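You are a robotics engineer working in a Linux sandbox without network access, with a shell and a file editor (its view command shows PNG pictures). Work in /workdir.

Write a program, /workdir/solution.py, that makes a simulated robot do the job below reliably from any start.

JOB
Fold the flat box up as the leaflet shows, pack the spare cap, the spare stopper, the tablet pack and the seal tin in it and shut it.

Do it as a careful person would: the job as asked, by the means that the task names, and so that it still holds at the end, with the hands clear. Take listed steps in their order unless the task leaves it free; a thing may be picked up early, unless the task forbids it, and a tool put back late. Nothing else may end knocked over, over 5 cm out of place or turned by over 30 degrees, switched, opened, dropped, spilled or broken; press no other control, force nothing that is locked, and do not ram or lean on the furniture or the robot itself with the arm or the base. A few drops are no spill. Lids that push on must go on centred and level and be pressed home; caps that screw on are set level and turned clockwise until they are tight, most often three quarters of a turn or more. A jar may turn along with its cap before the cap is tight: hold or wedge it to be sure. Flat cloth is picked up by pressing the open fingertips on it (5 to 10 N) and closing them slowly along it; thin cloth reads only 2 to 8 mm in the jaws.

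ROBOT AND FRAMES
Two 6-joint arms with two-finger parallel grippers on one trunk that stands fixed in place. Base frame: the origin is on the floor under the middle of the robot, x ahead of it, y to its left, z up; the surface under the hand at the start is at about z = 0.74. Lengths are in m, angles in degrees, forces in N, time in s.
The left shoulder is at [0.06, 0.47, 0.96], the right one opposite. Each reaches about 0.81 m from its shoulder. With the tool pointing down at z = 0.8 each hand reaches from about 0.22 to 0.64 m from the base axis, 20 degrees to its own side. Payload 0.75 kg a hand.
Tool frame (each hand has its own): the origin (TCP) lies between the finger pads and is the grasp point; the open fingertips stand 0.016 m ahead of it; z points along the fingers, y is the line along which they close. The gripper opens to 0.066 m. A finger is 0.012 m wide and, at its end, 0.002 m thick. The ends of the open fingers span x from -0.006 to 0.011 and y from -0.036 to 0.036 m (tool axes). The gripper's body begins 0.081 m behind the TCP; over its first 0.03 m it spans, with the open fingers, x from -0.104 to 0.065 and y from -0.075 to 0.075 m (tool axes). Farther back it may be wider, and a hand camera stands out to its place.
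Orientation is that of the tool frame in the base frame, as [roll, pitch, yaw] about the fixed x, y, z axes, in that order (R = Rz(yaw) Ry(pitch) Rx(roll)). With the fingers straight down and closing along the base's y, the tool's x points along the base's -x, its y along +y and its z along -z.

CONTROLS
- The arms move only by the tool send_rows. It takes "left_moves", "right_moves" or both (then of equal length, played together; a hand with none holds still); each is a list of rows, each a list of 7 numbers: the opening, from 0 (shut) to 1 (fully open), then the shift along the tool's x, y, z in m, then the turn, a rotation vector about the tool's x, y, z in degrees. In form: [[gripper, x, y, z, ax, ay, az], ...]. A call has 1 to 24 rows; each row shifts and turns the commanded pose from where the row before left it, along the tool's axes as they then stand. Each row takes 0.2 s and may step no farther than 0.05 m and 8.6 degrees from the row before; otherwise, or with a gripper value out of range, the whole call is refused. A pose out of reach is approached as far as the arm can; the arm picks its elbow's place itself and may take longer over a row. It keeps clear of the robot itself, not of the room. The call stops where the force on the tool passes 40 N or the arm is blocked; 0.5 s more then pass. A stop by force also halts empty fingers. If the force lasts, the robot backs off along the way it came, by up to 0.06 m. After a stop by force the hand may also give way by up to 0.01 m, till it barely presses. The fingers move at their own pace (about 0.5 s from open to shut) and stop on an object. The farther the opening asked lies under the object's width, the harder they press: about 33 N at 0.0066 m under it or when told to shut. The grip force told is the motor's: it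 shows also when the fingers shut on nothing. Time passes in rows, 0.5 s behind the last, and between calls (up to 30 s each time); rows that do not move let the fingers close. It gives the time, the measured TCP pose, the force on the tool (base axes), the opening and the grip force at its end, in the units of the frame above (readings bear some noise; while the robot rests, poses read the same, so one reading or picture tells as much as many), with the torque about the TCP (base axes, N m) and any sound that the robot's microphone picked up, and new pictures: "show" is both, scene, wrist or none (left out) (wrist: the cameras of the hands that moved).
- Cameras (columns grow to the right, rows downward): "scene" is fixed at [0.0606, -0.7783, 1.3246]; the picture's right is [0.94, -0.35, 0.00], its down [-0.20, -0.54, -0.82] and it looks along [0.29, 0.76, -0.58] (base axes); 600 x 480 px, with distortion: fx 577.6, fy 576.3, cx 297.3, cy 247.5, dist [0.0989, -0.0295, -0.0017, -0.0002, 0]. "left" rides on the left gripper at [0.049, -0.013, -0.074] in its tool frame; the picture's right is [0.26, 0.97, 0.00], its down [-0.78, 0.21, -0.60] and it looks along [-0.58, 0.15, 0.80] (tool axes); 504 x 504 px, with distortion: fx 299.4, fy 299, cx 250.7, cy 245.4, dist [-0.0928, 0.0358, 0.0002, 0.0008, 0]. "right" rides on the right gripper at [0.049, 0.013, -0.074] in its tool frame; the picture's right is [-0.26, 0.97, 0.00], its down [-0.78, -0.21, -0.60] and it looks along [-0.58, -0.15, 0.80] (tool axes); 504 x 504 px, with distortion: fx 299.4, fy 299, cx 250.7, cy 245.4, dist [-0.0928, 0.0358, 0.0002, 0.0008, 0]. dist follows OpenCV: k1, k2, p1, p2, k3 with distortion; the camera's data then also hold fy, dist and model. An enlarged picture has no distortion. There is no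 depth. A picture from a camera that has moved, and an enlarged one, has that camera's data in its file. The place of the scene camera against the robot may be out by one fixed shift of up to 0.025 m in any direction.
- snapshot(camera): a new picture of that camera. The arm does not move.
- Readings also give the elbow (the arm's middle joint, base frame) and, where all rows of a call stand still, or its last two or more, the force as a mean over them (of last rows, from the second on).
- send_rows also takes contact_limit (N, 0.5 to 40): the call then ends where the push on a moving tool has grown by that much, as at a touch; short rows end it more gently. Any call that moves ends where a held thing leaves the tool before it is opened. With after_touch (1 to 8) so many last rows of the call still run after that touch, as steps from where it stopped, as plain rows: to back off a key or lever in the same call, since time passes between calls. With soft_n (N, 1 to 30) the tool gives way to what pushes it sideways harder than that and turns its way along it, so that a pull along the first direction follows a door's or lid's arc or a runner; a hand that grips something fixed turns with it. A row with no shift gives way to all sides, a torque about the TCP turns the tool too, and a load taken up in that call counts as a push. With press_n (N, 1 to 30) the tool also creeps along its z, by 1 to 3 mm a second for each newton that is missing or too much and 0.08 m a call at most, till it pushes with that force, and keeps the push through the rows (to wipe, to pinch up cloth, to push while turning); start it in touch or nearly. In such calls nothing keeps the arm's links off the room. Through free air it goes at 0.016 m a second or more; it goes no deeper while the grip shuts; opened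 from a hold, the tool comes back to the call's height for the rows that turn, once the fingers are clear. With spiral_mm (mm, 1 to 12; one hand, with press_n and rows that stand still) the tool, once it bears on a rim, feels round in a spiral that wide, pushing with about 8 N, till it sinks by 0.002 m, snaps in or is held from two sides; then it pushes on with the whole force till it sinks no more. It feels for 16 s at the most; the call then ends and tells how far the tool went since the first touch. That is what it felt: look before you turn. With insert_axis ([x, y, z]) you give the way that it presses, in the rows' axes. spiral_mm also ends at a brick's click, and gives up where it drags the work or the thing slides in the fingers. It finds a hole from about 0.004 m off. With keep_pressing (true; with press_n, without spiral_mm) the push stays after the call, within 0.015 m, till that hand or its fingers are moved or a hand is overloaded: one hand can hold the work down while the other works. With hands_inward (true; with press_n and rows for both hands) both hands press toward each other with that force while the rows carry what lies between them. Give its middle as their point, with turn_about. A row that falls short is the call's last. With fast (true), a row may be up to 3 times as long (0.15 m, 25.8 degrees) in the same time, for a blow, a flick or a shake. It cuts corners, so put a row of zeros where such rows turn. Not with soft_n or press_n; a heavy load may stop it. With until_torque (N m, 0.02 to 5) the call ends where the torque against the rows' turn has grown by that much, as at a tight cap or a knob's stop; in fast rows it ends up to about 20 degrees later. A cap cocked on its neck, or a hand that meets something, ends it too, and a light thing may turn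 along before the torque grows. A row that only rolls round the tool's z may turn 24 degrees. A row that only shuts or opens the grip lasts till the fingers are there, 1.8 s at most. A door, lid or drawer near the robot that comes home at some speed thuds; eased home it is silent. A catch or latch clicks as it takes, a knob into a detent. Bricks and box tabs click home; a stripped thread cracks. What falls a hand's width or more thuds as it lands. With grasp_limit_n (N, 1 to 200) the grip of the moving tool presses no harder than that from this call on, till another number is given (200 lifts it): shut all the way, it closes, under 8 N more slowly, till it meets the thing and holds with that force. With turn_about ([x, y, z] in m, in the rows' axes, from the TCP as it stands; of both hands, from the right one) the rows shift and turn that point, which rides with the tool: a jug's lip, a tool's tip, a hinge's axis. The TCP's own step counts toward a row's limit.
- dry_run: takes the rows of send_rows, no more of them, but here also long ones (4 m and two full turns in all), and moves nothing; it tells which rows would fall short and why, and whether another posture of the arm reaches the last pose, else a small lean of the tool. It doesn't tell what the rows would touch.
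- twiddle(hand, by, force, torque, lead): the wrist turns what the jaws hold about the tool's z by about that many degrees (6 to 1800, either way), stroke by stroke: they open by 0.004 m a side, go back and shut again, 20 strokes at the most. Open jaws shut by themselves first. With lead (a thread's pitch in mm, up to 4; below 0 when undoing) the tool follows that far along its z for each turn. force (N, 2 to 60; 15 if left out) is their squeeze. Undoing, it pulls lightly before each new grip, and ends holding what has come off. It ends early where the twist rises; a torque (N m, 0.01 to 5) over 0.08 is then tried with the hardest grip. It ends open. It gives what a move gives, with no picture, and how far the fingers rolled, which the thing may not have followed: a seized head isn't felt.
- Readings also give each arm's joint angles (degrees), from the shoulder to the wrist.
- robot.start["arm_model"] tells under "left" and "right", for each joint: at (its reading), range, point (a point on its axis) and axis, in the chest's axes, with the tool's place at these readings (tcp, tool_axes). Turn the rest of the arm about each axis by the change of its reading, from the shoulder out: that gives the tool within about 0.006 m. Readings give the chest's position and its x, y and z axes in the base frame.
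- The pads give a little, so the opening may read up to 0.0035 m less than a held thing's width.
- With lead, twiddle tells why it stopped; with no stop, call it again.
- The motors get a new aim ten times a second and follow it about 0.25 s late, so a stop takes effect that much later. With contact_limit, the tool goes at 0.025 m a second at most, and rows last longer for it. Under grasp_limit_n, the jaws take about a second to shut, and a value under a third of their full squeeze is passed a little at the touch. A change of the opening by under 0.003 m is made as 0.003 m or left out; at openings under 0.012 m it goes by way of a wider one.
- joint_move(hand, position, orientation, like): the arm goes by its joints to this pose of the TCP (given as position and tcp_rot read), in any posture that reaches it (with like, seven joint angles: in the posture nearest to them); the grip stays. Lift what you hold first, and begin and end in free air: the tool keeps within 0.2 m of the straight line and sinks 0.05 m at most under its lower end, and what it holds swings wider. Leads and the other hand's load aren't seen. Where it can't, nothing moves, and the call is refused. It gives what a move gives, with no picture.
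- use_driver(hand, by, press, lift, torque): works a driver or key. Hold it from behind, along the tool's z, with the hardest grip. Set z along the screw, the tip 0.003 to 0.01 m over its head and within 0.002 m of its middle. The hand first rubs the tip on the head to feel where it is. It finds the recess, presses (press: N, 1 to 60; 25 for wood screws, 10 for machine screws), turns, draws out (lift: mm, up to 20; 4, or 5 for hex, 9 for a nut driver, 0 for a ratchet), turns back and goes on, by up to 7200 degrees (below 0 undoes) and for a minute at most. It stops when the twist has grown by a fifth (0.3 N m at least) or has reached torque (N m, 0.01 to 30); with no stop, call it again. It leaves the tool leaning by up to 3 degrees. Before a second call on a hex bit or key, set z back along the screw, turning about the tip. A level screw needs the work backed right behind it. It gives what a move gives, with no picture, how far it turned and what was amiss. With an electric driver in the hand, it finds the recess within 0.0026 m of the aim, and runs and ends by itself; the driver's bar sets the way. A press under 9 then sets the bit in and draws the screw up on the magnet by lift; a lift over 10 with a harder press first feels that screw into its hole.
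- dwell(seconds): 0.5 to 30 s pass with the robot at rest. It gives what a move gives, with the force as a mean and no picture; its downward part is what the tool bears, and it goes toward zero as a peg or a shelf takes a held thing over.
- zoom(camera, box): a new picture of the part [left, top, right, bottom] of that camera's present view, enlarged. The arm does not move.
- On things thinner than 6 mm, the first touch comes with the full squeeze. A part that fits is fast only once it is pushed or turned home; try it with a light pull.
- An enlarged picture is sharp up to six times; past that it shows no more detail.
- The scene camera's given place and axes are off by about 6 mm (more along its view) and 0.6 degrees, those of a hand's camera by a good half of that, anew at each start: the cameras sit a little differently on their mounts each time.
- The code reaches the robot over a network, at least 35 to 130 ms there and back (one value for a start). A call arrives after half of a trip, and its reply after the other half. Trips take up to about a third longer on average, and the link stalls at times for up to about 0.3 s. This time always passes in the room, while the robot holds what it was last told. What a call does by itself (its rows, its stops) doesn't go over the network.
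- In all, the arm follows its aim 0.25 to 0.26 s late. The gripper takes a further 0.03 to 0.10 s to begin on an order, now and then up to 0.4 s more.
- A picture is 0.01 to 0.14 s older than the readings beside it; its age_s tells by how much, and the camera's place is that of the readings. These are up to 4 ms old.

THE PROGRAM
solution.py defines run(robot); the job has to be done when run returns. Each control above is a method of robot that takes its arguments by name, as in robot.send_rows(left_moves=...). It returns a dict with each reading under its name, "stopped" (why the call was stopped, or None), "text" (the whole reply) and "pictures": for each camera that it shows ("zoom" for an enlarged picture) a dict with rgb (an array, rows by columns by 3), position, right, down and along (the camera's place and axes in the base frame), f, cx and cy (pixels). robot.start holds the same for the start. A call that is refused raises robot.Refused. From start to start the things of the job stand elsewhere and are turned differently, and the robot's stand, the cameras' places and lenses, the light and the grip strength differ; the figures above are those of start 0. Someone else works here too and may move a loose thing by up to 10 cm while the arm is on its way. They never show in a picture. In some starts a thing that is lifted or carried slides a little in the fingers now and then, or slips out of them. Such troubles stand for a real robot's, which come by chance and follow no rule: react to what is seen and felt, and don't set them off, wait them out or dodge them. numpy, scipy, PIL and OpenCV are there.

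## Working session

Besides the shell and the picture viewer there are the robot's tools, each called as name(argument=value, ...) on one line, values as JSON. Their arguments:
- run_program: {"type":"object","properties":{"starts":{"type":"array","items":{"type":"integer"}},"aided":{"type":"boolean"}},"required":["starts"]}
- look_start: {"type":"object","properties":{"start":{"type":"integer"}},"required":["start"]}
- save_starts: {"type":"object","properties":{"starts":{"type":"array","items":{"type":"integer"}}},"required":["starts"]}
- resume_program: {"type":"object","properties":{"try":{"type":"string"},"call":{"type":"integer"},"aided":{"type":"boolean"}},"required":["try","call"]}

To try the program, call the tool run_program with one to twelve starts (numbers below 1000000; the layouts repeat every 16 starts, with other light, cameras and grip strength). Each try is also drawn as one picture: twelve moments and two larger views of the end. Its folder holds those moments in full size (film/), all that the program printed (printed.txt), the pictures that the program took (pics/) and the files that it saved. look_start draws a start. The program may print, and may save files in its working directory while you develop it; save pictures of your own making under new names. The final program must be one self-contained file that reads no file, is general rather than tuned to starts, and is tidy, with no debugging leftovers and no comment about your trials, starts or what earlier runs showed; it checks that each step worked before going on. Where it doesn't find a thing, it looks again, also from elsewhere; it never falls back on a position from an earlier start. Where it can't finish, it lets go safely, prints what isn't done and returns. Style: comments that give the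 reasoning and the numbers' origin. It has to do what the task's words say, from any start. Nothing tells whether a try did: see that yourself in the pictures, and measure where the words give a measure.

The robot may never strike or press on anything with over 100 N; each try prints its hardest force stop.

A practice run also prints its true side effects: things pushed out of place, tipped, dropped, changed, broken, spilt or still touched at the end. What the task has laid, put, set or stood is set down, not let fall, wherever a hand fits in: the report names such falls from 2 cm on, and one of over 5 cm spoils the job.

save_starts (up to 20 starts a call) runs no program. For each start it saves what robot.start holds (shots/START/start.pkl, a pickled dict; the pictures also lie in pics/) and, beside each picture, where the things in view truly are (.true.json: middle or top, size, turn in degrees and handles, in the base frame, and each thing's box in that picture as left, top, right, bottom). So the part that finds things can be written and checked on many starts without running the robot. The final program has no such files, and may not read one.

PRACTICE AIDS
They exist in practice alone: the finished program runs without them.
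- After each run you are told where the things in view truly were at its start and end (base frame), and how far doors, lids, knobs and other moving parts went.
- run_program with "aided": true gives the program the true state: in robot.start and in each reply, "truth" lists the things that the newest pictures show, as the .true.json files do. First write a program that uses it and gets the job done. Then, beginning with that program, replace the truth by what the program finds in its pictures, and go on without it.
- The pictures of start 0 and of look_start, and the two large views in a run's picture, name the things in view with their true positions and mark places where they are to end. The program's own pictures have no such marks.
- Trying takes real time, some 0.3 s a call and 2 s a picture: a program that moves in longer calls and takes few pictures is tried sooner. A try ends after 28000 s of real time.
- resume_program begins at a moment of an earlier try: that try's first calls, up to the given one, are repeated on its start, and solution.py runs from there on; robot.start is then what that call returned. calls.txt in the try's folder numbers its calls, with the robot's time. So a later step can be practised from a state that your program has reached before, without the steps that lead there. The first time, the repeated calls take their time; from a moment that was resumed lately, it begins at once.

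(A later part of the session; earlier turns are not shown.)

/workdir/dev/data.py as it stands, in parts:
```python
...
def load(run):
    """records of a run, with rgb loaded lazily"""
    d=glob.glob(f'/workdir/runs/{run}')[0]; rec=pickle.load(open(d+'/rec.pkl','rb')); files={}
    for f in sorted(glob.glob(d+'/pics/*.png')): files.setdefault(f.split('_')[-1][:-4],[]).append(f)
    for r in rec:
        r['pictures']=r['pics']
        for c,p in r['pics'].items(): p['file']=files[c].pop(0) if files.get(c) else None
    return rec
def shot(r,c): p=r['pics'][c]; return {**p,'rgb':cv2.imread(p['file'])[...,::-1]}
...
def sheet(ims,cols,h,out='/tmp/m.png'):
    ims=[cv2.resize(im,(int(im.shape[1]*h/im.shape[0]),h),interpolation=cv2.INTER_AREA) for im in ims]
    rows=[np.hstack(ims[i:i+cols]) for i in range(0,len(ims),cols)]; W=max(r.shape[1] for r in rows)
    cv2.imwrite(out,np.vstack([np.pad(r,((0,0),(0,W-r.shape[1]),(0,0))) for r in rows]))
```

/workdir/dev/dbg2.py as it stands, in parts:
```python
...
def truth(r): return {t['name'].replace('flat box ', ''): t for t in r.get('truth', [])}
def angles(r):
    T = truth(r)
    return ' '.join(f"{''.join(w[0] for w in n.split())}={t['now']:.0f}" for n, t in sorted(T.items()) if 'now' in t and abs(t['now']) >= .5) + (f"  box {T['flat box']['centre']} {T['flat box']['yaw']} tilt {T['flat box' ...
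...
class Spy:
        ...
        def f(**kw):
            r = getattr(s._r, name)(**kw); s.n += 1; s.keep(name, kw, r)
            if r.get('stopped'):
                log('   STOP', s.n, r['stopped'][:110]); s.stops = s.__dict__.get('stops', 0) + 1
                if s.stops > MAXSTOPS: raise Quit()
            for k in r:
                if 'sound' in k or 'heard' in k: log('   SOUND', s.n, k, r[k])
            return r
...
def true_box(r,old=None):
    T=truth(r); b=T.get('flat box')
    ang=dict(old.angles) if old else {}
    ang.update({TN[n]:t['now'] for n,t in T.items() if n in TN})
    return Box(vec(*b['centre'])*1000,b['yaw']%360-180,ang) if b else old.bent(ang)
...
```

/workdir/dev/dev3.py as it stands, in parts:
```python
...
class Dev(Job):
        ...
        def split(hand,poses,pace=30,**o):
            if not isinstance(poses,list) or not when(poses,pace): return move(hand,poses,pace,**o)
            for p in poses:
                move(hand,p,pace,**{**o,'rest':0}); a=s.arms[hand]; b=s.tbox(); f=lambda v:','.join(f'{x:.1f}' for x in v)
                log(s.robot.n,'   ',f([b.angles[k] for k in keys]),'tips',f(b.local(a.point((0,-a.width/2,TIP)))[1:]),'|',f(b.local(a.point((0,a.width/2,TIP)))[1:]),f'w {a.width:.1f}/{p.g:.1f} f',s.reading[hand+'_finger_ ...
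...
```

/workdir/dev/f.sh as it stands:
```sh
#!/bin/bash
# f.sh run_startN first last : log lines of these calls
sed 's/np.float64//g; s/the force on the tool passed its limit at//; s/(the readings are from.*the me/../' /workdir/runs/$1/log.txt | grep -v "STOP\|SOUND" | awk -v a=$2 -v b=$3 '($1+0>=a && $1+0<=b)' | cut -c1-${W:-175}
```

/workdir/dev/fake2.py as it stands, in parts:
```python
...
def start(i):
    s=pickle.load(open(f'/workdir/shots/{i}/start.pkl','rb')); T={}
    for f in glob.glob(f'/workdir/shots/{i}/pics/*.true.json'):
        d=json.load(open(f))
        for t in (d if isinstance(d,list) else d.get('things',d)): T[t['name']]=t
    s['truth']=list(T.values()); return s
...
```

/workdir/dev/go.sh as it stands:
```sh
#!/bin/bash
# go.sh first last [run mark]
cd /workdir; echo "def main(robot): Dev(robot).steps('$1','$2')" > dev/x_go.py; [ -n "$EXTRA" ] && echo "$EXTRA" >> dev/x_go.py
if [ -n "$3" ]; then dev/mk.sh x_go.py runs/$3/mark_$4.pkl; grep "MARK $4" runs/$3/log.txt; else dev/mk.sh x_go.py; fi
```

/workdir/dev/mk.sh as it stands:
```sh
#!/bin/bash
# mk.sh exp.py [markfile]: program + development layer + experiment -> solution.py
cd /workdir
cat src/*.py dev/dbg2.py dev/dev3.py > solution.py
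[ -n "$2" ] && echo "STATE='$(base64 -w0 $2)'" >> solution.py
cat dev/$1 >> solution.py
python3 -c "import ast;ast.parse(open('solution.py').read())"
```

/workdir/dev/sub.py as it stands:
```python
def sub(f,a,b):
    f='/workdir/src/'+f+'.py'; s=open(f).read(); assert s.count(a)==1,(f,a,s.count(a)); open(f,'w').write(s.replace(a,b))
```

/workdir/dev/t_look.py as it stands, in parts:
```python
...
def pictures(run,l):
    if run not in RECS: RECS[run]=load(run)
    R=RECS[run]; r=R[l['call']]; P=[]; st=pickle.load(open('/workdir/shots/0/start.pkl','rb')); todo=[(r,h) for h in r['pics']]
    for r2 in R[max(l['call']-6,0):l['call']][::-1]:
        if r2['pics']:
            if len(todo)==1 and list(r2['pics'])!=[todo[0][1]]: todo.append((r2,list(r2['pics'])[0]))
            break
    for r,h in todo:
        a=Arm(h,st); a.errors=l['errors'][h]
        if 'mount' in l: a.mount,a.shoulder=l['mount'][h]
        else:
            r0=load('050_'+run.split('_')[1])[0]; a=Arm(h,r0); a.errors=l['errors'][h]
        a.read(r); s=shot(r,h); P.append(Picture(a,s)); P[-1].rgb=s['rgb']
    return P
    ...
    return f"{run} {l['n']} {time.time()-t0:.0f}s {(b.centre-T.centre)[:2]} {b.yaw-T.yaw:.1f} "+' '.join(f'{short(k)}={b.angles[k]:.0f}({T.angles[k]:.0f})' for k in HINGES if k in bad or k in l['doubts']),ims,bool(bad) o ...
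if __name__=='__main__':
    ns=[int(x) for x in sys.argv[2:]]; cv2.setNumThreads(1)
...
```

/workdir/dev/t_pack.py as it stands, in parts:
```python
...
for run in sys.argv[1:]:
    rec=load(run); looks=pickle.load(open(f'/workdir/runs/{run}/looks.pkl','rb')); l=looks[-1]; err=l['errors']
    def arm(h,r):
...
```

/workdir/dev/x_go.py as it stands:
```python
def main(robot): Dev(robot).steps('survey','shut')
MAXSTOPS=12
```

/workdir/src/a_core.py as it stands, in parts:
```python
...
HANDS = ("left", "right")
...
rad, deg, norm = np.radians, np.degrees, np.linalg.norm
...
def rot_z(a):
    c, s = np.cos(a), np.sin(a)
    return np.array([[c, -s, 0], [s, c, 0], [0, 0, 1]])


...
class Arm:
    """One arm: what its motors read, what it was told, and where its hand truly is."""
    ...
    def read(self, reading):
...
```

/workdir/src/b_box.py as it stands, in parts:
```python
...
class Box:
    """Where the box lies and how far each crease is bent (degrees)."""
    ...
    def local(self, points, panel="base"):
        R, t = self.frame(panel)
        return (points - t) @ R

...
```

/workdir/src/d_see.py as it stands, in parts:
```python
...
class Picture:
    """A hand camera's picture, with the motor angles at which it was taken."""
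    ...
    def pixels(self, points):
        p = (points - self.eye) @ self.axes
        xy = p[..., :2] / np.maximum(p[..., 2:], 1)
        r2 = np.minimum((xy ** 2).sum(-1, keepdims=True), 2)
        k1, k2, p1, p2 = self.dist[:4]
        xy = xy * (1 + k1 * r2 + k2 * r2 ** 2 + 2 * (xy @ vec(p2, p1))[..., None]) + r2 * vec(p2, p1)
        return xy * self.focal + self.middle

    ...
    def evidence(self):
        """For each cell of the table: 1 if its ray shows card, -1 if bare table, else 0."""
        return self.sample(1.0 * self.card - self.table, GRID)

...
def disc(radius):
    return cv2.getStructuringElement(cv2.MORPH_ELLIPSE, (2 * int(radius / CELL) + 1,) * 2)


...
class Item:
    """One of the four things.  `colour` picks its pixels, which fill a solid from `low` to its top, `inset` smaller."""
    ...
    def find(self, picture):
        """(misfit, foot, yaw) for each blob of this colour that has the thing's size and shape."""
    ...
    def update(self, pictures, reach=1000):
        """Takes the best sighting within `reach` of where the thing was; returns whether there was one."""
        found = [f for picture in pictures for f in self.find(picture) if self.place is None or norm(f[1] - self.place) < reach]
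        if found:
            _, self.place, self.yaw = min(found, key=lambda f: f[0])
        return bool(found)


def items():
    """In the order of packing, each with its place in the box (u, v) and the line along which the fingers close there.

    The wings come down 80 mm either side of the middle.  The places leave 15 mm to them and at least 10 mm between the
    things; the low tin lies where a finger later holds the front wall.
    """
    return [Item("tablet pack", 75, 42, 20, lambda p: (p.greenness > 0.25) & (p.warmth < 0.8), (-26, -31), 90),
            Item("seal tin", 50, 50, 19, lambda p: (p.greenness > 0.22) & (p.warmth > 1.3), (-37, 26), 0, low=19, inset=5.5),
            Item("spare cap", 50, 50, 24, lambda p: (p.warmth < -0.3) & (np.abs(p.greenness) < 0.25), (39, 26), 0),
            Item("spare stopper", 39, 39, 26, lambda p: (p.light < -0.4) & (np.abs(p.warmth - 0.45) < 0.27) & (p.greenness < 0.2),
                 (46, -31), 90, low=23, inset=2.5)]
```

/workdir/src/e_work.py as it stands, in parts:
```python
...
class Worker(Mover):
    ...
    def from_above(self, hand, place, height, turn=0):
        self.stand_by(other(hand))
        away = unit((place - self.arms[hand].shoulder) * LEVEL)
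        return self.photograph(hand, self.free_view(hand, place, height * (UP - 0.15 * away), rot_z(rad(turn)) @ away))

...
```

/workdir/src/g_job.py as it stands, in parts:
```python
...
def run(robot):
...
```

```bash
cd /workdir; cat src/c_move.py; sed -n 1,168p src/b_box.py | grep -n "def \|^[A-Z_]* =" 
```

```text
# --------------------------------------------------------------------------------------------------
# Moving
# --------------------------------------------------------------------------------------------------
PLATFORM = (190.0, 835.0)       # x of the front edge, z of the top of the plate that the arms stand on
FINGER_BALLS = 2 * len(FINGER)


class Stopped(Trouble):
    """The robot ended a call early."""


class Mover:
    """Plans and plays paths for one or both hands."""

    def __init__(self, robot):
        self.robot = robot
        self.reading = robot.start
        self.arms = {h: Arm(h, robot.start) for h in HANDS}
        self.box, self.clicks, self.loaded = None, 0, False
        self.far_limit = lambda y: np.full(np.shape(y), 520.0)

    def take(self, reading):
        self.reading = reading
        self.clicks += str(reading.get("heard")).count("click")
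        for arm in self.arms.values():
            arm.read(reading)

    def wait(self, seconds):
        self.take(self.robot.dwell(seconds=seconds))

    def room(self, arm, q, g):
        """The gap that the arm leaves to the platform and to the leaflet, which leans back by at least 1 in 2."""
        p, r = arm.balls(q, g)
        platform = np.hypot(np.maximum(p[:, 0] - PLATFORM[0], 0), np.maximum(p[:, 2] - PLATFORM[1], 0))
        leaflet = 0.9 * (self.far_limit(p[:, 1]) + 0.5 * (p[:, 2] - TABLE) - p[:, 0])
        return (np.minimum(platform, leaflet) - r).min()

    def apart(self, arm, q, g):
        """The gap to the other arm."""
        second = self.arms[other(arm.name)]
        (p, r), (p2, r2) = arm.balls(q, g), second.balls(second.aim, second.goal.g)
        return (norm(p[:, None] - p2, axis=2) - r2 - r[:, None]).min()

    def clearance(self, arm, q, g):
        """The gap to everything: the things on the table (up to 30 mm high), the box, the room and the other arm."""
        p, r = arm.balls(q, g)
        gaps = np.minimum(p[:, 2] - TABLE - 30, self.box.distance(p) if self.box else np.inf)
        return min((gaps - r).min(), self.room(arm, q, g), self.apart(arm, q, g))

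    def straight(self, arm, poses, pace):
        """Joint angles along straight lines through the poses, at `pace` mm a row at the most."""
        path, last, q = [], arm.goal, arm.aim
        for pose in poses:
            last = Pose(last.tcp + last.R @ pose.at, last.R, last.g, pose.at, last.push)
            n = int(np.ceil(max(norm(pose.p - last.p) / pace, deg(norm(logm(last.R.T @ pose.R))) / min(7, pace),
                                norm(pose.push - last.push) / 4, abs(pose.g - last.g) / max(2 * pace, 8), 1)))
            for i in range(1, n + 1):
                step = last.toward(pose, i / n)
                q = arm.solve(step, q)
                if not within(q) and not within(q, -3):
                    raise Trouble(f"the {arm.name} arm does not reach {step.p.round()}")
                path.append((q, step))
            last = pose
        return path

    def route(self, arm, pose):
        """A way through free air, straight in the joints, with the shoulder raised on the way as far as it takes."""
        end = arm.solve(pose)
        if not within(end):
            raise Trouble(f"the {arm.name} arm does not reach {pose.p.round()}")
        enough = min(20, self.clearance(arm, arm.aim, arm.goal.g) - 2, self.clearance(arm, end, pose.g) - 2)
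        ways = []
        for raised in (0, 8, 16, 26, 38):
            lift = rad(raised) * vec(0, -1, 0.5, 0, 0, 0)
            stops, way = [arm.aim, arm.aim + lift, end + lift, end], []
            for a, b in zip(stops, stops[1:]):
                n = np.ceil(max(norm(chain(a)[0] - chain(b)[0]) / 35, deg(np.abs(b - a)).max() / 7))
                way += list(np.linspace(a, b, int(n) + 1)[1:])
            way = way or [end]
            openings = np.linspace(arm.goal.g, pose.g, len(way) + 1)[1:]
            gap = min(self.clearance(arm, q, g) for q, g in zip(way, openings))
            ways.append((gap, [(q, pose.but(g=g)) for q, g in zip(way, openings)]))
            if gap >= enough:
                break
        gap, way = max(ways, key=lambda w: w[0])
        if gap < min(enough, 0) - 5:
            raise Trouble(f"the {arm.name} arm finds no free way to {pose.p.round()}")
        return way

    def play(self, paths, rest=0, show=None, **options):
        """Sends the paths, stretched to one length, in as many calls as they need."""
        n = max(map(len, paths.values()))
        rows, shares = {h: [] for h in paths}, []
        for i in range(1, n + rest + 1):
            steps = {}
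            for h, path in paths.items():
                arm, k = self.arms[h], min(i, n) * len(path) // n
                steps[h] = arm.step(*(path[k - 1] if k else (arm.aim, arm.goal)))
            parts = int(max(max(norm(d) / 48, deg(norm(w)) / 8.4) for d, _, w in steps.values())) + 1
            shares += [(min(i, n) - 1) / n] * parts
            for h, (d, R, w) in steps.items():
                for k in range(parts):
                    shift = (R @ expm(w * k / parts)).T @ d / parts / 1000
                    rows[h].append([float(x) for x in (np.clip(self.arms[h].goal.g / SPAN, 0, 1), *shift, *deg(w / parts))])
        for i in range(0, len(shares), 24):
            last = {"show": show} if show and i + 24 >= len(shares) else {}
            self.take(self.robot.send_rows(**{h + "_moves": r[i:i + 24] for h, r in rows.items()}, **options, **last))
            why = self.reading["stopped"]
            if why:
                # Any stop takes the commands of both hands back to where they are.
                still = {h: [(arm.aim, arm.goal)] for h, arm in self.arms.items() if h not in paths}
                for arm in self.arms.values():
                    arm.settle()
                lost = re.search(r"row (\d+).*left the tool", why)
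                if self.loaded or not lost:
                    raise Stopped(why)
                # Card that only ceases to press on a finger is no loss: both hands go on.
                if still:
                    self.play(still)
                share = shares[min(i + int(lost[1]), len(shares)) - 1]
                return self.play({h: path[int(share * len(path)):] for h, path in paths.items()}, rest, show, **options)
        for h in paths:
            # Near a straight wrist the arm may roll its forearm over; the same pose then has other angles.
            arm = self.arms[h]
            arm.aim = unchain(*chain(arm.aim)[:2], arm.q)

    def go(self, pace=30, rest=0, free=False, **targets):
        """Straight lines through one or more poses for each hand named; other keywords go to send_rows."""
        options = {k: targets.pop(k) for k in list(targets) if k not in HANDS}
        self.play({h: self.straight(self.arms[h], t if isinstance(t, list) else [t], pace) for h, t in targets.items()},
                  rest, **options)
        if free:
            for h in targets:
                self.arms[h].learn()

    def move(self, hand, poses, pace=30, **options):
        self.go(pace, **{hand: poses}, **options)

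    def travel(self, hand, pose):
        """Goes through free air.  Where the robot keeps clear of itself it cuts a command short without a word."""
        arm = self.arms[hand]
        if self.apart(arm, arm.solve(pose), pose.g) < 0:
            raise Trouble(f"the {other(hand)} hand is in the way")
        for _ in range(3):
            self.play({hand: self.route(arm, pose)})
            if norm(arm.point() - pose.p) < 16:
                return arm.learn()
            self.note(("short", hand, arm.point() - pose.p))
            arm.settle()
        raise Trouble(f"the {hand} hand does not get to {pose.p.round()}")

    def hover(self, hand, pose):
        """Travels to a pose.  If the other hand only waits in the air nearby, it first makes room: more for work than
        for a look."""
        arm, needed = self.arms[hand], 40 if pose.tcp[2] > TABLE + 180 else 150
        if self.arms[other(hand)].goal.tcp[2] > TABLE + 170 and self.apart(arm, arm.solve(pose), pose.g) < needed:
            self.stand_by(other(hand))
        self.travel(hand, pose)

    def grip(self, hand, g, limit=None):
        """Only the fingers move; a row without a step lasts till they are there.  Returns the opening."""
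        arm = self.arms[hand]
        arm.goal = arm.goal.but(g=g)
        options = {"grasp_limit_n": limit} if limit else {}
        self.take(self.robot.send_rows(**{hand + "_moves": [[g / SPAN, 0, 0, 0, 0, 0, 0]] * 2}, **options))
        return arm.width

    def lift_clear(self, *hands, height=90):
        """Takes the push off and goes straight up."""
        goals = {h: self.arms[h].goal for h in hands}
        self.go(20, **{h: [p.slack(4 * UP), p.slack(max(TABLE + height - p.p[2], 5) * UP)] for h, p in goals.items()})

    def stand_by(self, *hands):
        for h in hands:
            side = self.arms[h].side
            pose = Pose(vec(310, 370 * side, TABLE + 170), rot_z(rad(-30 * side)) @ DOWN, self.arms[h].goal.g)
            if norm(self.arms[h].goal.tcp - pose.tcp) > 5:
                self.travel(h, pose)

    def viewpoint(self, hand, target, offset, heading):
        """The pose that puts the hand's camera at target + offset, with the picture's lower edge toward `heading`.

        The target shows 24 degrees off the tool's z, in the middle of the part that the open fingers leave free.
        """
        R = tool(-offset, np.cross(UP, heading)) @ rot_y(rad(24))
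        return Pose(target + offset, R, SPAN, at=self.arms[hand].mount[0])
8:CARD = 3.0
12:def mirrored(*half):
17:CREASES = {"front": ("base", (0, 1), 74.2), "top": ("front", (0, 1), 117.2), "inner": ("top", (0, 1), 124.0),
20:OUTLINES = {"base": mirrored((91.5, 74.2), (91.5, -74.1)),
37:OUTLINES = {panel: np.array(outline, float) for panel, outline in OUTLINES.items()}
38:PANELS = list(OUTLINES)
39:HINGES = list(CREASES)
40:FRONT = ("front", "top", "inner")
41:TRAY = list(product(("side", "front ear", "back ear"), (NEAR, FAR)))
43:LATCHED = {"front": 89.3, "top": 86, "inner": 93, **dict.fromkeys(TRAY[:4], 89)}
46:def hangs_on(panel, crease):
50:def faces(outline):
57:def rim(outline, step=4.0):
68:FACES = {panel: faces(outline) for panel, outline in OUTLINES.items()}
69:RIMS = {panel: rim(outline) for panel, outline in OUTLINES.items()}
70:MOVES_WITH = np.array([[hangs_on(panel, crease) for crease in HINGES] for panel in PANELS])
76:    def __init__(self, centre, yaw, angles=()):
82:    def latched(self):
86:    def bent(self, angles):
89:    def changed(self, d):
93:    def frame(self, panel="base"):
103:    def at(self, u, v, z=0.0, panel="base"):
107:    def way(self, u, v, z=0.0, panel="base"):
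110:    def local(self, points, panel="base"):
114:    def corners(self, panel):
119:    def distance(self, points):
127:    def hit(self, eye, points):
138:    def contours(self, eye):
161:    def leverage(self, points, across, panels):
```

```bash
cd /workdir/dev; cat > t_find.py <<'E'
"""t_find.py run...: every picture of the runs, every thing: found / missed / false, with the tests' numbers"""
from data import *
from multiprocessing import Pool
def go(run):
    rec=load(run); looks=pickle.load(open(f'/workdir/runs/{run}/looks.pkl','rb')); l=looks[-1]; st=pickle.load(open('/workdir/shots/0/start.pkl','rb'))
    boxes=[];b=None
    for r in rec: b=true_box(r,b); boxes.append(b)
    L=Box(*l['true']); T0=boxes[l['call']]; turn=L.yaw-T0.yaw
    cal=lambda p: L.centre+rot_z(rad(turn))@(p-T0.centre)
    pos={}; out=[]
    for i,r in enumerate(rec):
        for k,v in truth(r).items():
            if any(w in k for w in('cap','stopper','pack','tin')): pos[k]=cal(1000*np.array(v.get('centre') or v.get('top')))
        if i==0: continue
        for h in r['pics']:
            if h not in HANDS or not r['pics'][h]['file']: continue
            a=Arm(h,st); a.errors=l['errors'][h]; a.mount,a.shoulder=l['mount'][h]; a.read(r); P=Picture(a,shot(r,h)); B=Box(cal(boxes[i].centre),boxes[i].yaw+turn,boxes[i].angles)
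            for it in items():
                if it.name not in pos: continue
                p=pos[it.name]; F=it.find(P); px=P.pixels(p); inbox=abs(B.local(p)[:2]).max()<75
                good=[f for f in F if norm((f[1]-p)[:2])<12]
                out.append((run,i,h,it.name,inbox,px,[(round(f[0],2),round(norm((f[1]-p)[:2]),1)) for f in good],[(round(f[0],2),f[1][:2].round()) for f in F if norm((f[1]-p)[:2])>=12], B.angles['back']+B.angles['lid']))
    return out
if __name__=='__main__':
    cv2.setNumThreads(1)
    runs=[d.split('/')[-2] for pat in sys.argv[1:] for d in sorted(glob.glob(f'/workdir/runs/{pat}/looks.pkl'))]
    R=[x for o in Pool(2).map(go,runs) for x in o]; pickle.dump(R,open('/tmp/find.pkl','wb'))
    for name in ('tablet pack','seal tin','spare cap','spare stopper'):
        for inbox in (False,True):
            X=[r for r in R if r[3]==name and r[4]==inbox and r[8]<70]; central=[r for r in X if 150<r[5][0]<354 and 60<r[5][1]<330]
            print(name,'in box' if inbox else 'outside','central',len(central),'missed',[(r[0][-6:],r[1]) for r in central if not r[6]][:12],'err',np.percentile([r[6][0][1] for r in X if r[6]] or [0],[50,95,100]),'misfit',np.percentile([r[6][0][0] for r in central if r[6]] or [0],[50,95,100]).round(2).tolist())
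        print('   false',[(r[0][-6:],r[1],r[7]) for r in R if r[3]==name and r[7]][:10])
E
time python3 t_find.py '074*' '069*'
```

```text
tablet pack outside central 92 missed [('start5', 53), ('start5', 55), ('start5', 480), ('start7', 406), ('start8', 486), ('start8', 563)] err [ 3.3  7.1 10.5] misfit [0.08, 0.12, 0.19]
tablet pack in box central 61 missed [('start6', 722), ('start6', 724), ('start6', 731), ('start0', 546), ('start1', 521), ('start1', 539), ('tart13', 551), ('tart13', 573), ('tart13', 575), ('tart13', 585), ('tart13', 589), ('start2', 644)] err [3.7 7.7 9. ] misfit [0.07, 0.18, 0.25]
   false [('start0', 364, [(np.float64(0.2), array([ 305., -420.]))]), ('start1', 86, [(np.float64(0.29), array([ 336., -432.]))]), ('start1', 118, [(np.float64(0.29), array([ 337., -434.]))])]
seal tin outside central 184 missed [('start3', 298), ('start3', 384), ('start3', 402), ('start3', 462), ('start3', 479), ('start3', 525), ('start4', 407), ('start4', 429), ('start4', 442), ('start4', 459), ('start4', 488), ('start4', 503)] err [2.2 5.3 6.4] misfit [0.06, 0.28, 0.3]
seal tin in box central 66 missed [('start3', 595), ('start4', 573), ('start6', 707), ('start6', 731), ('start7', 525), ('start7', 528), ('start7', 561), ('start7', 564), ('start7', 600), ('start7', 602), ('start8', 694)] err [1.5 3.2 3.7] misfit [0.05, 0.11, 0.12]
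   false []
spare cap outside central 91 missed [('start4', 297), ('start4', 501), ('start5', 166), ('start6', 195), ('start8', 622), ('start0', 163), ('start1', 116), ('tart13', 194), ('start2', 307)] err [ 2.9  5.5 10.5] misfit [0.07, 0.14, 0.15]
spare cap in box central 51 missed [('start0', 546), ('start1', 535), ('start1', 539), ('start1', 541), ('tart13', 565), ('tart13', 567), ('tart13', 575), ('tart13', 589), ('start2', 640), ('start2', 644), ('start2', 646)] err [3.7 9.4 9.8] misfit [0.11, 0.21, 0.29]
   false []
spare stopper outside central 121 missed [('start3', 167), ('start3', 311), ('start4', 47), ('start4', 153), ('start4', 172), ('start4', 254), ('start4', 297), ('start4', 335), ('start6', 150), ('start6', 169), ('start6', 248), ('start7', 160)] err [ 3.   7.9 11.9] misfit [0.05, 0.23, 0.3]
spare stopper in box central 41 missed [] err [1.4 4.7 5.5] misfit [0.1, 0.24, 0.29]
   false [('start3', 386, [(np.float64(0.23), array([481., 420.]))]), ('start5', 438, [(np.float64(0.19), array([334., 418.]))]), ('start5', 515, [(np.float64(0.25), array([335., 414.]))]), ('start5', 562, [(np.float64(0.28), array([337., 415.]))]), ('start6', 31, [(np.float64(0.26), array([611., 271.]))]), ('start6', 92, [(np.float64(0.27), array([ 720., -597.]))]), ('start6', 486, [(np.float64(0.22), array([549., 421.]))]), ('start7', 47, [(np.float64(0.18), array([506., 406.]))]), ('start7', 208, [(np.float64(0.3), array([509., 402.]))]), ('start7', 340, [(np.float64(0.28), array([ 456., -387.]))])]
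real	0m55.912s
user	1m29.832s
sys	0m8.438s
```

```bash
cd /workdir/dev; cat > t_miss.py <<'E'
from data import *
def crops(cases,size=90,cols=10,h=160):
    ims=[]; recs={}
    for run,i,hd,px,label in cases:
        if run not in recs: recs[run]=load(run)
        im=shot(recs[run][i],hd)['rgb'][...,::-1]; im=np.pad(im,((300,300),(300,300),(0,0))); x,y=int(px[0])+300,int(px[1])+300
        c=cv2.resize(im[y-size:y+size,x-size:x+size],(h,h)); c=np.clip(c*1.5,0,255).astype(np.uint8); cv2.putText(c,f'{run[2:3]}/{run.split("start")[1]} {i} {label}',(2,12),0,0.4,(0,0,255),1); ims.append(c)
    sheet(ims,cols,h)
if __name__=='__main__':
    R=pickle.load(open('/tmp/find.pkl','rb'))
    crops([(r[0],r[1],r[2],r[5],r[3][-3:]) for r in R if r[4] and r[8]<70 and 150<r[5][0]<354 and 60<r[5][1]<330 and not r[6]][:40])
E
python3 t_miss.py
```

```text
(no output)
```

View /tmp/m.png

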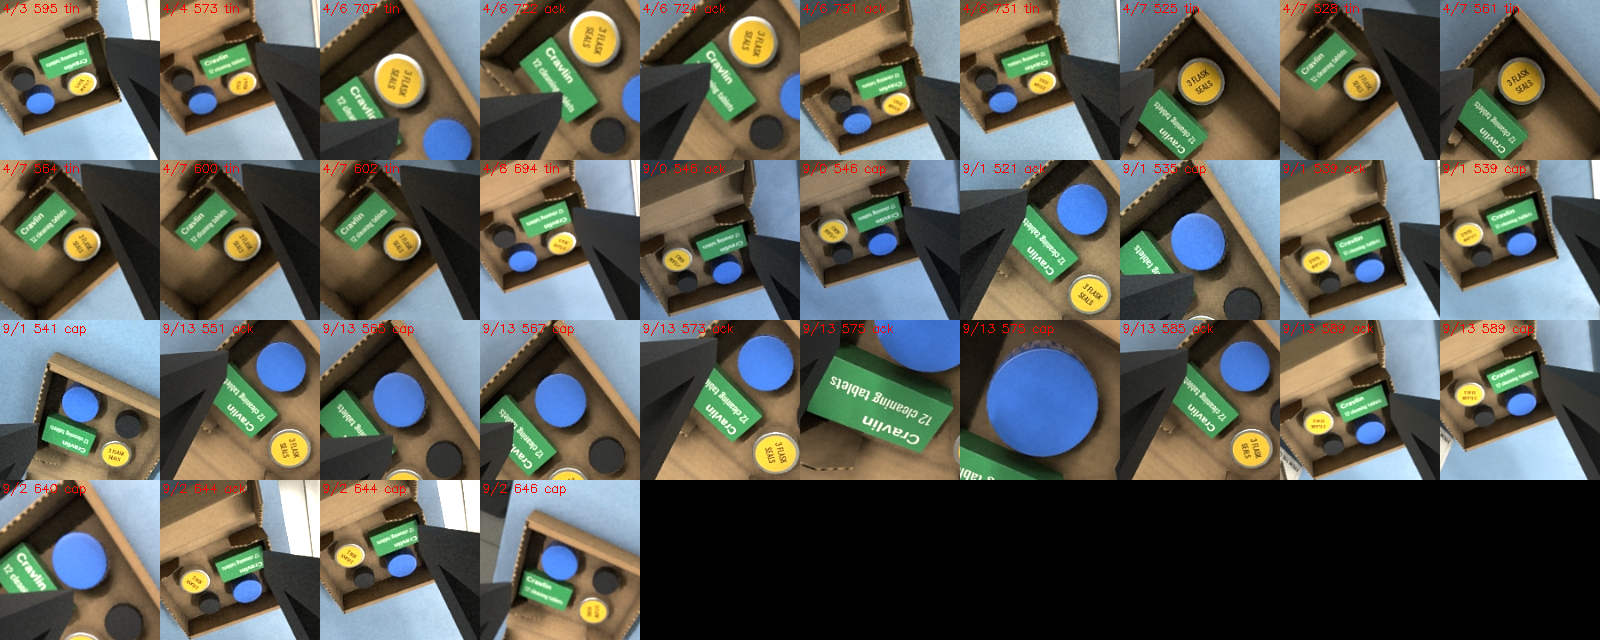

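```bash
cd /workdir/dev; python3 - <<'E'
from sub import sub
sub('d_see',"""            around = np.abs(picture.evidence())[cv2.dilate(blob, disc(21)) > cv2.dilate(blob, disc(12))]
            if (np.abs(picture.pixels(foot) - picture.middle) > 235).any() or around.mean() < 0.5:
                continue
""","""            # A thing stands free on table or card; in the box, where it was put, there is only shade and other things round it.
            around = np.abs(picture.evidence())[cv2.dilate(blob, disc(21)) > cv2.dilate(blob, disc(12))]
            expected = self.place is not None and norm(foot - self.place) < 30
            if (np.abs(picture.pixels(foot) - picture.middle) > 235).any() or around.mean() < 0.5 and not expected:
                continue
""")
sub('e_work',"""        for place in sorted(places, key=lambda p: 0 if item.place is None else norm(p - item.place)):
            hand = HANDS[int(place[1] < 0)]
            if item.update(self.from_above(hand, place, 360)):
                return
""","""        views = [(HANDS[int(place[1] < 0)], place, 360) for place in places]
        if item.place is not None:
            near = HANDS[int(item.place[1] < 0)]
            views = [(near, item.place, 300, turn) for turn in (40, -40)] + sorted(views, key=lambda view: norm(view[1] - item.place))
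        for view in views:
            with suppress(Trouble):
                if item.update(self.from_above(*view)):
                    return
""")
E
sed -i 's/p=pos\[it.name\]; F=it.find(P)/p=pos[it.name]; it.place=p*LEVEL+TABLE*UP; F=it.find(P)/' t_find.py; sed -i 's/\[(round(f\[0\],2),f\[1\]\[:2\].round()) for f in F/[(round(f[0],2),f[1][:2].round(),P.pixels(f[1]+20*UP)) for f in F/' t_find.py; ./go.sh survey shut; python3 t_find.py '074*' '069*' '067*' | cut -c1-330 | grep -v false; python3 - <<'E'
from t_miss import *
R=pickle.load(open('/tmp/find.pkl','rb'))
crops([(r[0],r[1],r[2],r[7][0][2],r[3][-3:]+' %.2f'%r[7][0][0]) for r in R if r[7]][:30]+[(r[0],r[1],r[2],r[5],'MISS'+r[3][-3:]) for r in R if r[4] and r[8]<70 and 150<r[5][0]<354 and 60<r[5][1]<330 and not r[6]][:20],70)
E
```

```text
tablet pack outside central 120 missed [('start5', 53), ('start5', 55), ('start5', 480), ('start7', 406), ('start8', 486), ('start8', 563)] err [ 2.9  7.1 10.5] misfit [0.08, 0.12, 0.19]
tablet pack in box central 66 missed [] err [ 4.   9.4 10.8] misfit [0.08, 0.19, 0.25]
seal tin outside central 218 missed [('start3', 298), ('start3', 384), ('start3', 402), ('start3', 462), ('start3', 479), ('start3', 525), ('start4', 407), ('start4', 429), ('start4', 442), ('start4', 459), ('start4', 488), ('start4', 503)] err [2.1 5.  6.4] misfit [0.06, 0.27, 0.3]
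seal tin in box central 72 missed [('start7', 561)] err [1.7 3.3 6.1] misfit [0.05, 0.12, 0.3]
spare cap outside central 120 missed [('start4', 297), ('start4', 501), ('start5', 166), ('start6', 195), ('start8', 622), ('start0', 163), ('start1', 116), ('tart13', 194), ('start2', 307)] err [ 2.9  5.6 10.5] misfit [0.07, 0.14, 0.15]
spare cap in box central 56 missed [] err [ 4.   9.7 11. ] misfit [0.11, 0.22, 0.29]
spare stopper outside central 161 missed [('start3', 167), ('start3', 311), ('start4', 47), ('start4', 153), ('start4', 172), ('start4', 254), ('start4', 297), ('start4', 335), ('start6', 150), ('start6', 169), ('start6', 248), ('start7', 160)] err [ 3.3  9.3 11.9] misfit [0.06, 0.24, 0.3]
spare stopper in box central 45 missed [] err [1.4 4.6 5.5] misfit [0.1, 0.24, 0.29]
```

View /tmp/m.png

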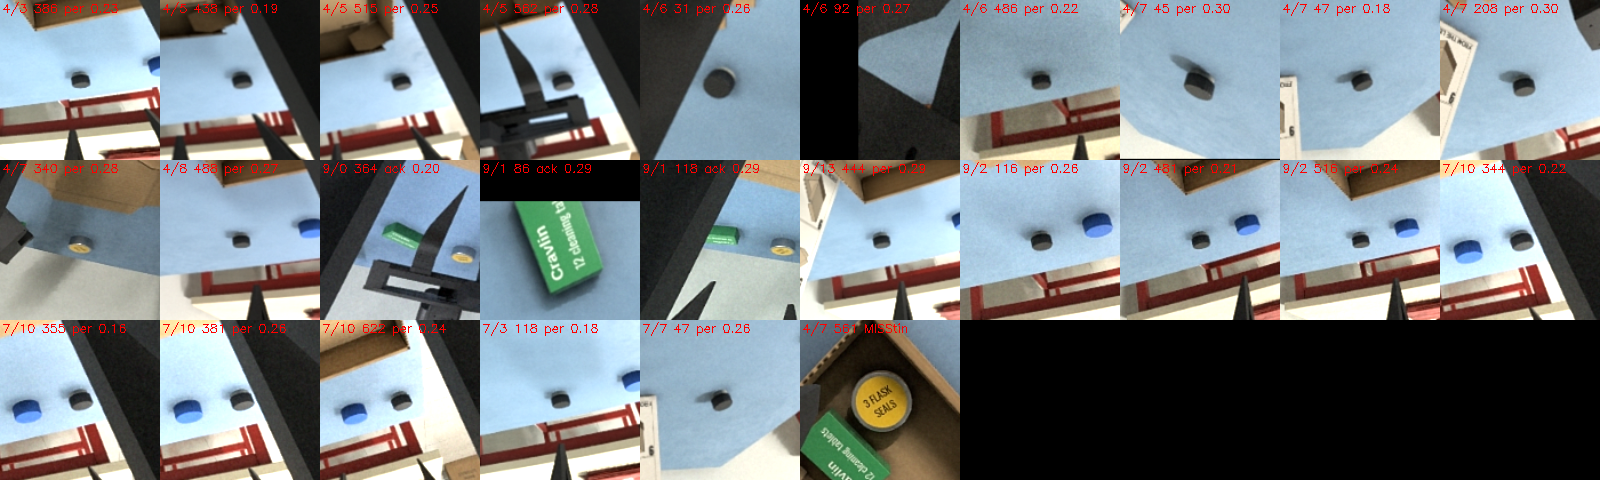

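```bash
cd /workdir/dev; python3 - <<'E'
from data import *
run='074_start7'; rec=load(run); l=pickle.load(open(f'/workdir/runs/{run}/looks.pkl','rb'))[-1]; st=pickle.load(open('/workdir/shots/0/start.pkl','rb')); ims=[]
for i in (525,561,510):
    r=rec[i]; h=list(r['pics'])[0]; a=Arm(h,st); a.errors=l['errors'][h]; a.mount,a.shoulder=l['mount'][h]; a.read(r); s=shot(r,h); P=Picture(a,s)
    m=items()[1].colour(P); im=s['rgb'][...,::-1].copy(); im[m]=(0,0,255); ims.append(im)
    print(i,np.percentile(P.light[m],[1,10,30,50,70,90,99]).round(2).tolist())
sheet(ims,3,400)
E
```

```text
525 [-2.74, -2.28, -1.58, -0.39, -0.16, -0.05, 0.01]
561 [-2.71, -2.25, -1.04, -0.4, -0.16, -0.07, 0.0]
510 [-0.69, -0.41, -0.15, -0.12, -0.09, -0.03, 0.01]
```

View /tmp/m.png

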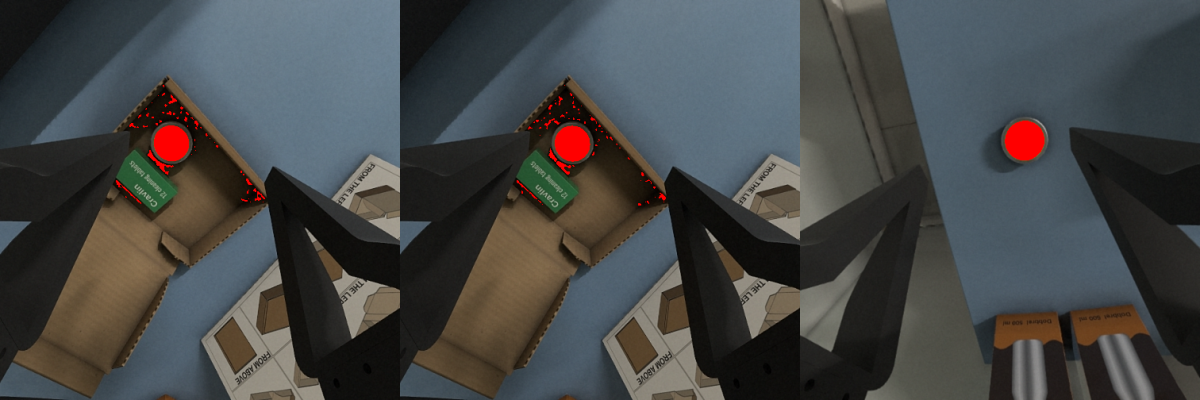

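```bash
cd /workdir/dev; python3 - <<'E'
from sub import sub
sub('d_see',"""            Item("seal tin", 50, 50, 19, lambda p: (p.greenness > 0.22) & (p.warmth > 1.3), (-37, 26), 0, low=19, inset=5.5),""","""            Item("seal tin", 50, 50, 19, lambda p: (p.greenness > 0.22) & (p.warmth > 1.3) & (p.light > -1.1), (-37, 26), 0,
                 low=19, inset=5.5),""")
E
./go.sh survey shut; python3 t_find.py '074*' '069*' | cut -c1-200 | grep "tin in"; W=190 ./f.sh 074_start5 275 440
```

```text
seal tin in box central 66 missed [] err [1.6 3.3 3.7] misfit [0.05, 0.11, 0.12]
276 held | sideN=73 backEN=156 | d -0,1 0 | l 1,4,5 e 1,-1,-1 F 3,-1,15 w11 r -78,-37,26 e -7,4,-0 F -4,-5,2 w37
282 LOOK [419.8  13.8] -0.2 backEN=91
288 begun | backEN=90 sideF=82 backEF=38 | d -1,-0 0 | l -1,4,5 e -1,-1,-1 F 0,-0,14 w11 r 74,-102,21 e -5,4,-2 F 3,2,-5 w47
290 held | sideF=70 backEF=151 | d -1,-0 0 | l -1,4,5 e -1,-1,-1 F 1,-3,14 w11 r 77,-41,29 e 6,1,3 F -7,-7,2 w35
297 LOOK [418.9  14.2] -0.2 backEF=87
303 ('squeezed', (-2.5), 0, array([ 1.8, -1. ]), 14.5) | backEF=87 | d 0,1 0 | l -2,111,2 e -2,1,-1 F -5,3,24 w59
306 ('peak', 12.7) | top=11 inner=24 | d 2,-6 0 | l 1,104,1 e 1,-1,-2 F -9,18,29 w49
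312 LOOK [420.8   6.5] -0.1 front=1 top=5(0) inner=0(8)
319 ('squeezed', (-2.5), 0, array([ 2.1, -0.9]), 13.9) | top=0 inner=8 | d 0,1 0 | l -3,111,2 e -3,1,-1 F -3,2,22 w58
322 ('peak', 11.3) | top=9 inner=35 | d 1,-3 1 | l -1,107,1 e -1,0,-2 F -8,17,27 w47
328 LOOK [422.9  -0.1] 0.1 front=1 top=0 inner=14
332 clamped | top=0 inner=14 sideN=92 | d -4,-0 1 | r -95,-13,5 e -8,-1,-0 F -7,-8,24 w2
335 under |  | d -3,1 1 | l 40,158,4 e 2,-0,1 F -6,3,4 w36 r -95,-12,5 e -8,-0,0 F -5,-6,24 w2
338 rolled | front=92 top=38 inner=56 frontEN=116 sideF=81 frontEF=108 | d -2,-0 -0 | l 39,35,48 e 1,-0,2 F -4,6,11 w36 r -94,-12,5 e -7,0,0 F -3,-2,23 w2
342 LOOK [421.1   0.1] 0.1 front=50 top=32(18) inner=8(29) sideN=71(92) frontEN=88(114)
345 hooked | top=26 inner=88 frontEN=109 frontEF=93 | d 1,1 -0 | l 43,41,37 e 5,2,7 F -10,8,17 w45 r -91,-11,5 e -6,1,-0 F -6,-2,21 w2
346 (89, 92, 45) | top=28 inner=95 frontEN=107 | d 1,1 -0 | l 43,44,33 e 5,-1,11 F -6,3,14 w38 r -91,-11,5 e -6,1,0 F -2,1,20 w2
347 (90, 92, 60) |  | d 1,2 1 | l 42,45,32 e 4,-6,16 F 4,-10,17 w32 r -91,-11,5 e -6,1,0 F -1,5,18 w2
348 pinched | inner=97 frontEN=105 | d 1,2 1 | l 42,61,31 e 4,-8,14 F 5,-6,11 w32 r -91,-11,5 e -6,1,0 F -5,-4,22 w2
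355 ('pressed', 0) | top=47 inner=122 sideN=87 frontEN=90 sideF=87 frontEF=90 | d 5,5 1 | l 46,73,22 e 8,4,5 F -5,9,5 w13 r -61,67,48 e -1,-2,-1 F -3,-7,26 w0
357 ('opened', 0) | top=72 inner=98 | d 5,5 1 | l 46,75,21 e 8,6,4 F 0,-1,0 w18 r -61,65,46 e -1,-4,-3 F -1,-4,27 w0
361 ('pressed', 0) | front=89 top=76 inner=93 | d 5,6 1 | l 46,74,21 e 8,5,4 F -2,3,1 w14 r -61,66,45 e -1,-3,-4 F -0,-2,25 w0
363 ('opened', 0) |  | d 5,6 1 | l 45,74,22 e 7,5,5 F -7,7,-1 w18 r -61,66,45 e -1,-3,-4 F 3,6,26 w0
367 ('pressed', 0) | top=69 inner=111 | d 6,4 1 | l 46,74,21 e 8,5,4 F -1,1,0 w8 r -63,58,30 e -3,-11,-19 F 2,5,22 w0
369 ('opened', 0) | top=62 inner=102 | d 6,4 1 | l 46,73,22 e 8,4,5 F -6,5,0 w19 r -64,58,29 e -4,-11,-20 F 2,4,23 w0
373 ('pressed', 0) | top=64 inner=116 | d 5,4 1 | l 46,74,22 e 8,5,5 F 8,-8,4 w8 r -63,58,29 e -3,-11,-20 F 3,7,23 w0
375 ('opened', 0) | top=60 inner=102 | d 5,4 1 | l 45,72,22 e 7,3,5 F -1,-0,-0 w19 r -64,58,29 e -4,-11,-20 F 2,5,22 w0
379 ('pressed', 0) | top=63 inner=117 | d 4,4 -0 | l 45,74,22 e 7,5,5 F 4,-5,1 w8 r -63,57,28 e -3,-12,-21 F 3,6,20 w0
381 ('opened', 0) | top=59 inner=99 | d 4,5 -0 | l 44,71,24 e 6,2,7 F -7,7,1 w19 r -64,57,28 e -4,-12,-21 F 3,4,21 w0
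385 ('pressed', 0) | top=63 inner=117 | d 3,3 -0 | l 44,73,22 e 6,4,5 F 9,-10,3 w8 r -63,57,28 e -3,-12,-21 F 4,6,21 w0
387 ('opened', 0) | top=59 inner=99 | d 3,4 -0 | l 44,70,25 e 6,1,8 F -7,7,1 w18 r -64,57,28 e -4,-12,-21 F 3,4,19 w0
391 ('pressed', 0) | top=62 inner=117 | d 1,3 -1 | l 44,72,23 e 6,3,6 F 3,-4,2 w8 r -63,56,27 e -3,-13,-22 F 3,2,19 w0
393 ('opened', 0) | top=59 inner=100 | d 1,3 -1 | l 43,69,26 e 5,-0,9 F -5,6,0 w18 r -63,56,26 e -3,-13,-23 F 1,1,18 w0
397 ('pressed', 0) | top=62 inner=118 | d 1,2 -1 | l 43,71,24 e 5,2,7 F 8,-8,4 w8 r -63,56,26 e -3,-13,-23 F 3,3,19 w0
399 ('opened', 0) | top=58 inner=99 | d 0,2 -1 | l 42,68,27 e 4,-1,10 F -7,6,2 w18 r -64,56,26 e -4,-13,-23 F 2,3,21 w0
406 LOOK [402.4  98.4] -33.4 front=73(52) top=87(41) inner=109(69) sideN=71(79) POSE OFF [29.  -2.4] -0.3
410 LOOK [387.1 121. ] -33.4 front=89(52) top=86(41) inner=93(69) sideN=89(79) sideF=89(79) POSE OFF [13.7 20.3] -0.4
410 ('arrange', 25, 25, array([388.,  48.]), 0) | front=52 top=41 inner=69 sideN=79 frontEN=85 sideF=79 frontEF=84 | d -0,-24 0 | 
418 slid | front=40 sideN=77 frontEF=76 | d 13,-15 -13 | l -2,-11,4 e 11,9,-1 F 2,6,9 w29 r -1,-185,4 e -6,2,-0 F -12,-4,16 w29
424 LOOK [406.9  39.9] -14.7 front=89(40) top=86(42) inner=93(70) sideN=89(77) sideF=89(79) frontEF=89(76) POSE OFF [5.3 6.6] -1.7
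430 ('squeezed', (-2.2), 0, array([3.4, 0.9]), 11.6) |  | d -4,-9 2 | r 67,-201,3 e 1,-3,-0 F 2,-0,32 w61
432 ('peak', 14.9) | wingF=32 | d -4,-9 2 | r 61,-201,4 e -1,-3,-0 F 11,3,31 w58
438 LOOK [402.7  31.7] -14.8 front=89(40) top=86(42) inner=93(70) sideN=89(77) sideF=89(79) frontEF=89(76) wingF=8(12) POSE OFF [ 4.1 -1.6] -1.8
```

```bash
cd /workdir/dev; for r in 074_start3 074_start4 074_start6 074_start7 074_start8 069_start0 069_start1 069_start2 069_start13 067_start10; do a=$(grep "MARK ears" ../runs/$r/log.txt | awk '{print $3}'); b=$(grep "MARK front" ../runs/$r/log.txt | awk '{print $3}'); echo "== $r $a $b"; W=100 ./f.sh $r $a $b | grep -E "peak|LOOK|rolled|hooked|pinched|'pressed', 0" | sed 's/ | d .*//' | head -7; done
```

```text
== 074_start3 298 355
298 LOOK [439.2  17.9] -1.6 backEF=85
307 ('peak', 12.4) | top=10 inner=26
313 LOOK [441.  11.] -1.5 front=1 top=6(0) inner=1(9)
324 rolled | front=90 top=67 inner=30 frontEN=90 sideF=87 frontEF=111
328 LOOK [436.4  10.3] -1.3 front=49 top=40(35) inner=8(14) sideN=74(92)
331 hooked | inner=67 frontEF=93
334 pinched | inner=92
== 074_start4 284 340
284 LOOK [408.9  25.8] 2.3 backEF=86
293 ('peak', 12.5) | top=11 inner=23
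299 LOOK [410.7  18.3] 2.2 front=2(-0) top=0 inner=4(7)
309 rolled | front=90 top=68 inner=28 sideF=87 frontEF=112
313 LOOK [407.6  20.2] 2.3 front=52 top=37 inner=7(12) sideN=75(92) POSE OFF [-0.9  3.3] 0.0
316 hooked | inner=69 frontEF=93
319 pinched | top=76 inner=93
== 074_start6 278 486
278 LOOK [414.2  37. ] 2.5 backEF=87
287 ('peak', 11.1) | top=10 inner=24
293 LOOK [416.4  29.3] 2.6 front=1 top=5(0) inner=0(8)
303 ('peak', 11.1) | top=8 inner=36
309 LOOK [418.6  22. ] 2.7 front=0 top=4(1) inner=10(15)
319 rolled | front=92 top=25 inner=70 frontEN=123 sideF=80 frontEF=106
323 LOOK [416.7  21.9] 2.7 front=51 top=32(10) inner=8(36) sideN=73(92) frontEN=86(117)
== 074_start7 291 347
291 LOOK [411.2  28.5] 4.6 backEF=87
300 ('peak', 13.5) | top=12 inner=28
306 LOOK [414.3  25.6] 5.2 front=2 top=2 inner=6(11)
316 rolled | front=90 top=68 inner=35 frontEN=90 sideF=90 frontEF=112
320 LOOK [411.7  27.9] 5.2 front=52(50) top=38(36) inner=8(17) sideN=76(92)
323 hooked | inner=70 sideF=87 frontEF=93
326 pinched | top=75 inner=95
== 074_start8 401 458
401 LOOK [425.9  29.8] -3.3 backEF=87
410 ('peak', 12.8) | top=12 inner=28
416 LOOK [428.   26.5] -2.7 front=1 top=0 inner=10
427 rolled | front=90 top=66 inner=29 sideF=86 frontEF=109
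431 LOOK [424.4  26. ] -3.2 front=50 top=39(35) inner=7(14) sideN=70(92)
434 hooked | inner=69 frontEF=93
437 pinched | top=76 inner=92
== 069_start0 248 305
248 LOOK [389.5  29.8] -8.4 backEF=90
257 ('peak', 10.1) | top=12 inner=26
263 LOOK [390.3  22.1] -8.5 front=1 top=0 inner=8
274 rolled | front=90 top=68 inner=31 frontEN=90 sideF=87 frontEF=107
278 LOOK [385.8  20.7] -8.4 front=48 top=39(36) inner=10(14) sideN=72(92) frontEN=85(90)
281 hooked | inner=64 frontEF=94
284 pinched | top=77 inner=85
== 069_start1 249 306
249 LOOK [421.3  36.2] -1.8 backEN=95(87) backEF=87
258 ('peak', 11.2) | top=12 inner=27
264 LOOK [422.1  26.8] -2.2 front=1 top=0 inner=8
275 rolled | front=90 top=67 inner=36 frontEN=90 sideF=88 frontEF=107
279 LOOK [418.7  26.4] -1.8 front=50 top=38(36) inner=11(18) sideN=73(92)
282 hooked | inner=68 sideF=87 frontEF=93
285 pinched | top=76 inner=92
== 069_start2 294 406
294 LOOK [421.9  39.7] 1.0 backEF=86
303 ('peak', 12.2) | top=10 inner=36
309 LOOK [423.8  36.9] 1.4 front=1 top=11(1) inner=1(14)
319 rolled | front=92 top=30 inner=64 frontEN=118 sideF=80 frontEF=108
323 LOOK [419.9  35.6] 1.3 front=50 top=34(13) inner=7(33) sideN=75(92) frontEN=87(118)
326 hooked | top=19 inner=89 frontEF=93
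329 pinched | top=23
== 069_start13 293 350
293 LOOK [405.1  45. ] -2.6 backEF=86
302 ('peak', 11.5) | top=8 inner=36
308 LOOK [405.7  37.3] -2.9 front=1 top=0 inner=13
319 rolled | front=91 top=54 inner=43 frontEN=90 sideF=85 frontEF=112
323 LOOK [401.   38.9] -2.7 front=51 top=32(27) inner=10(22) sideN=71(92) frontEN=85(90)
326 hooked | top=66 inner=70 sideF=86 frontEF=93
329 pinched | inner=99
== 067_start10 479 541
479 LOOK [444.  33.] 0.5 backEF=85
489 LOOK [464.3  51.3] 2.5 
498 ('peak', 9.4) | top=10 inner=32
503 LOOK [468.   45.8] 2.5 front=0 top=8(0) inner=5(12)
513 rolled | front=91 top=58 inner=38 sideF=84 frontEF=110
517 LOOK [464.6  51.3] 2.3 front=53(50) top=34(29) inner=9(18) sideN=70(92) POSE OFF [-1.3  4.3] 0.8
520 hooked | top=67 inner=69 sideF=87 frontEF=93
```

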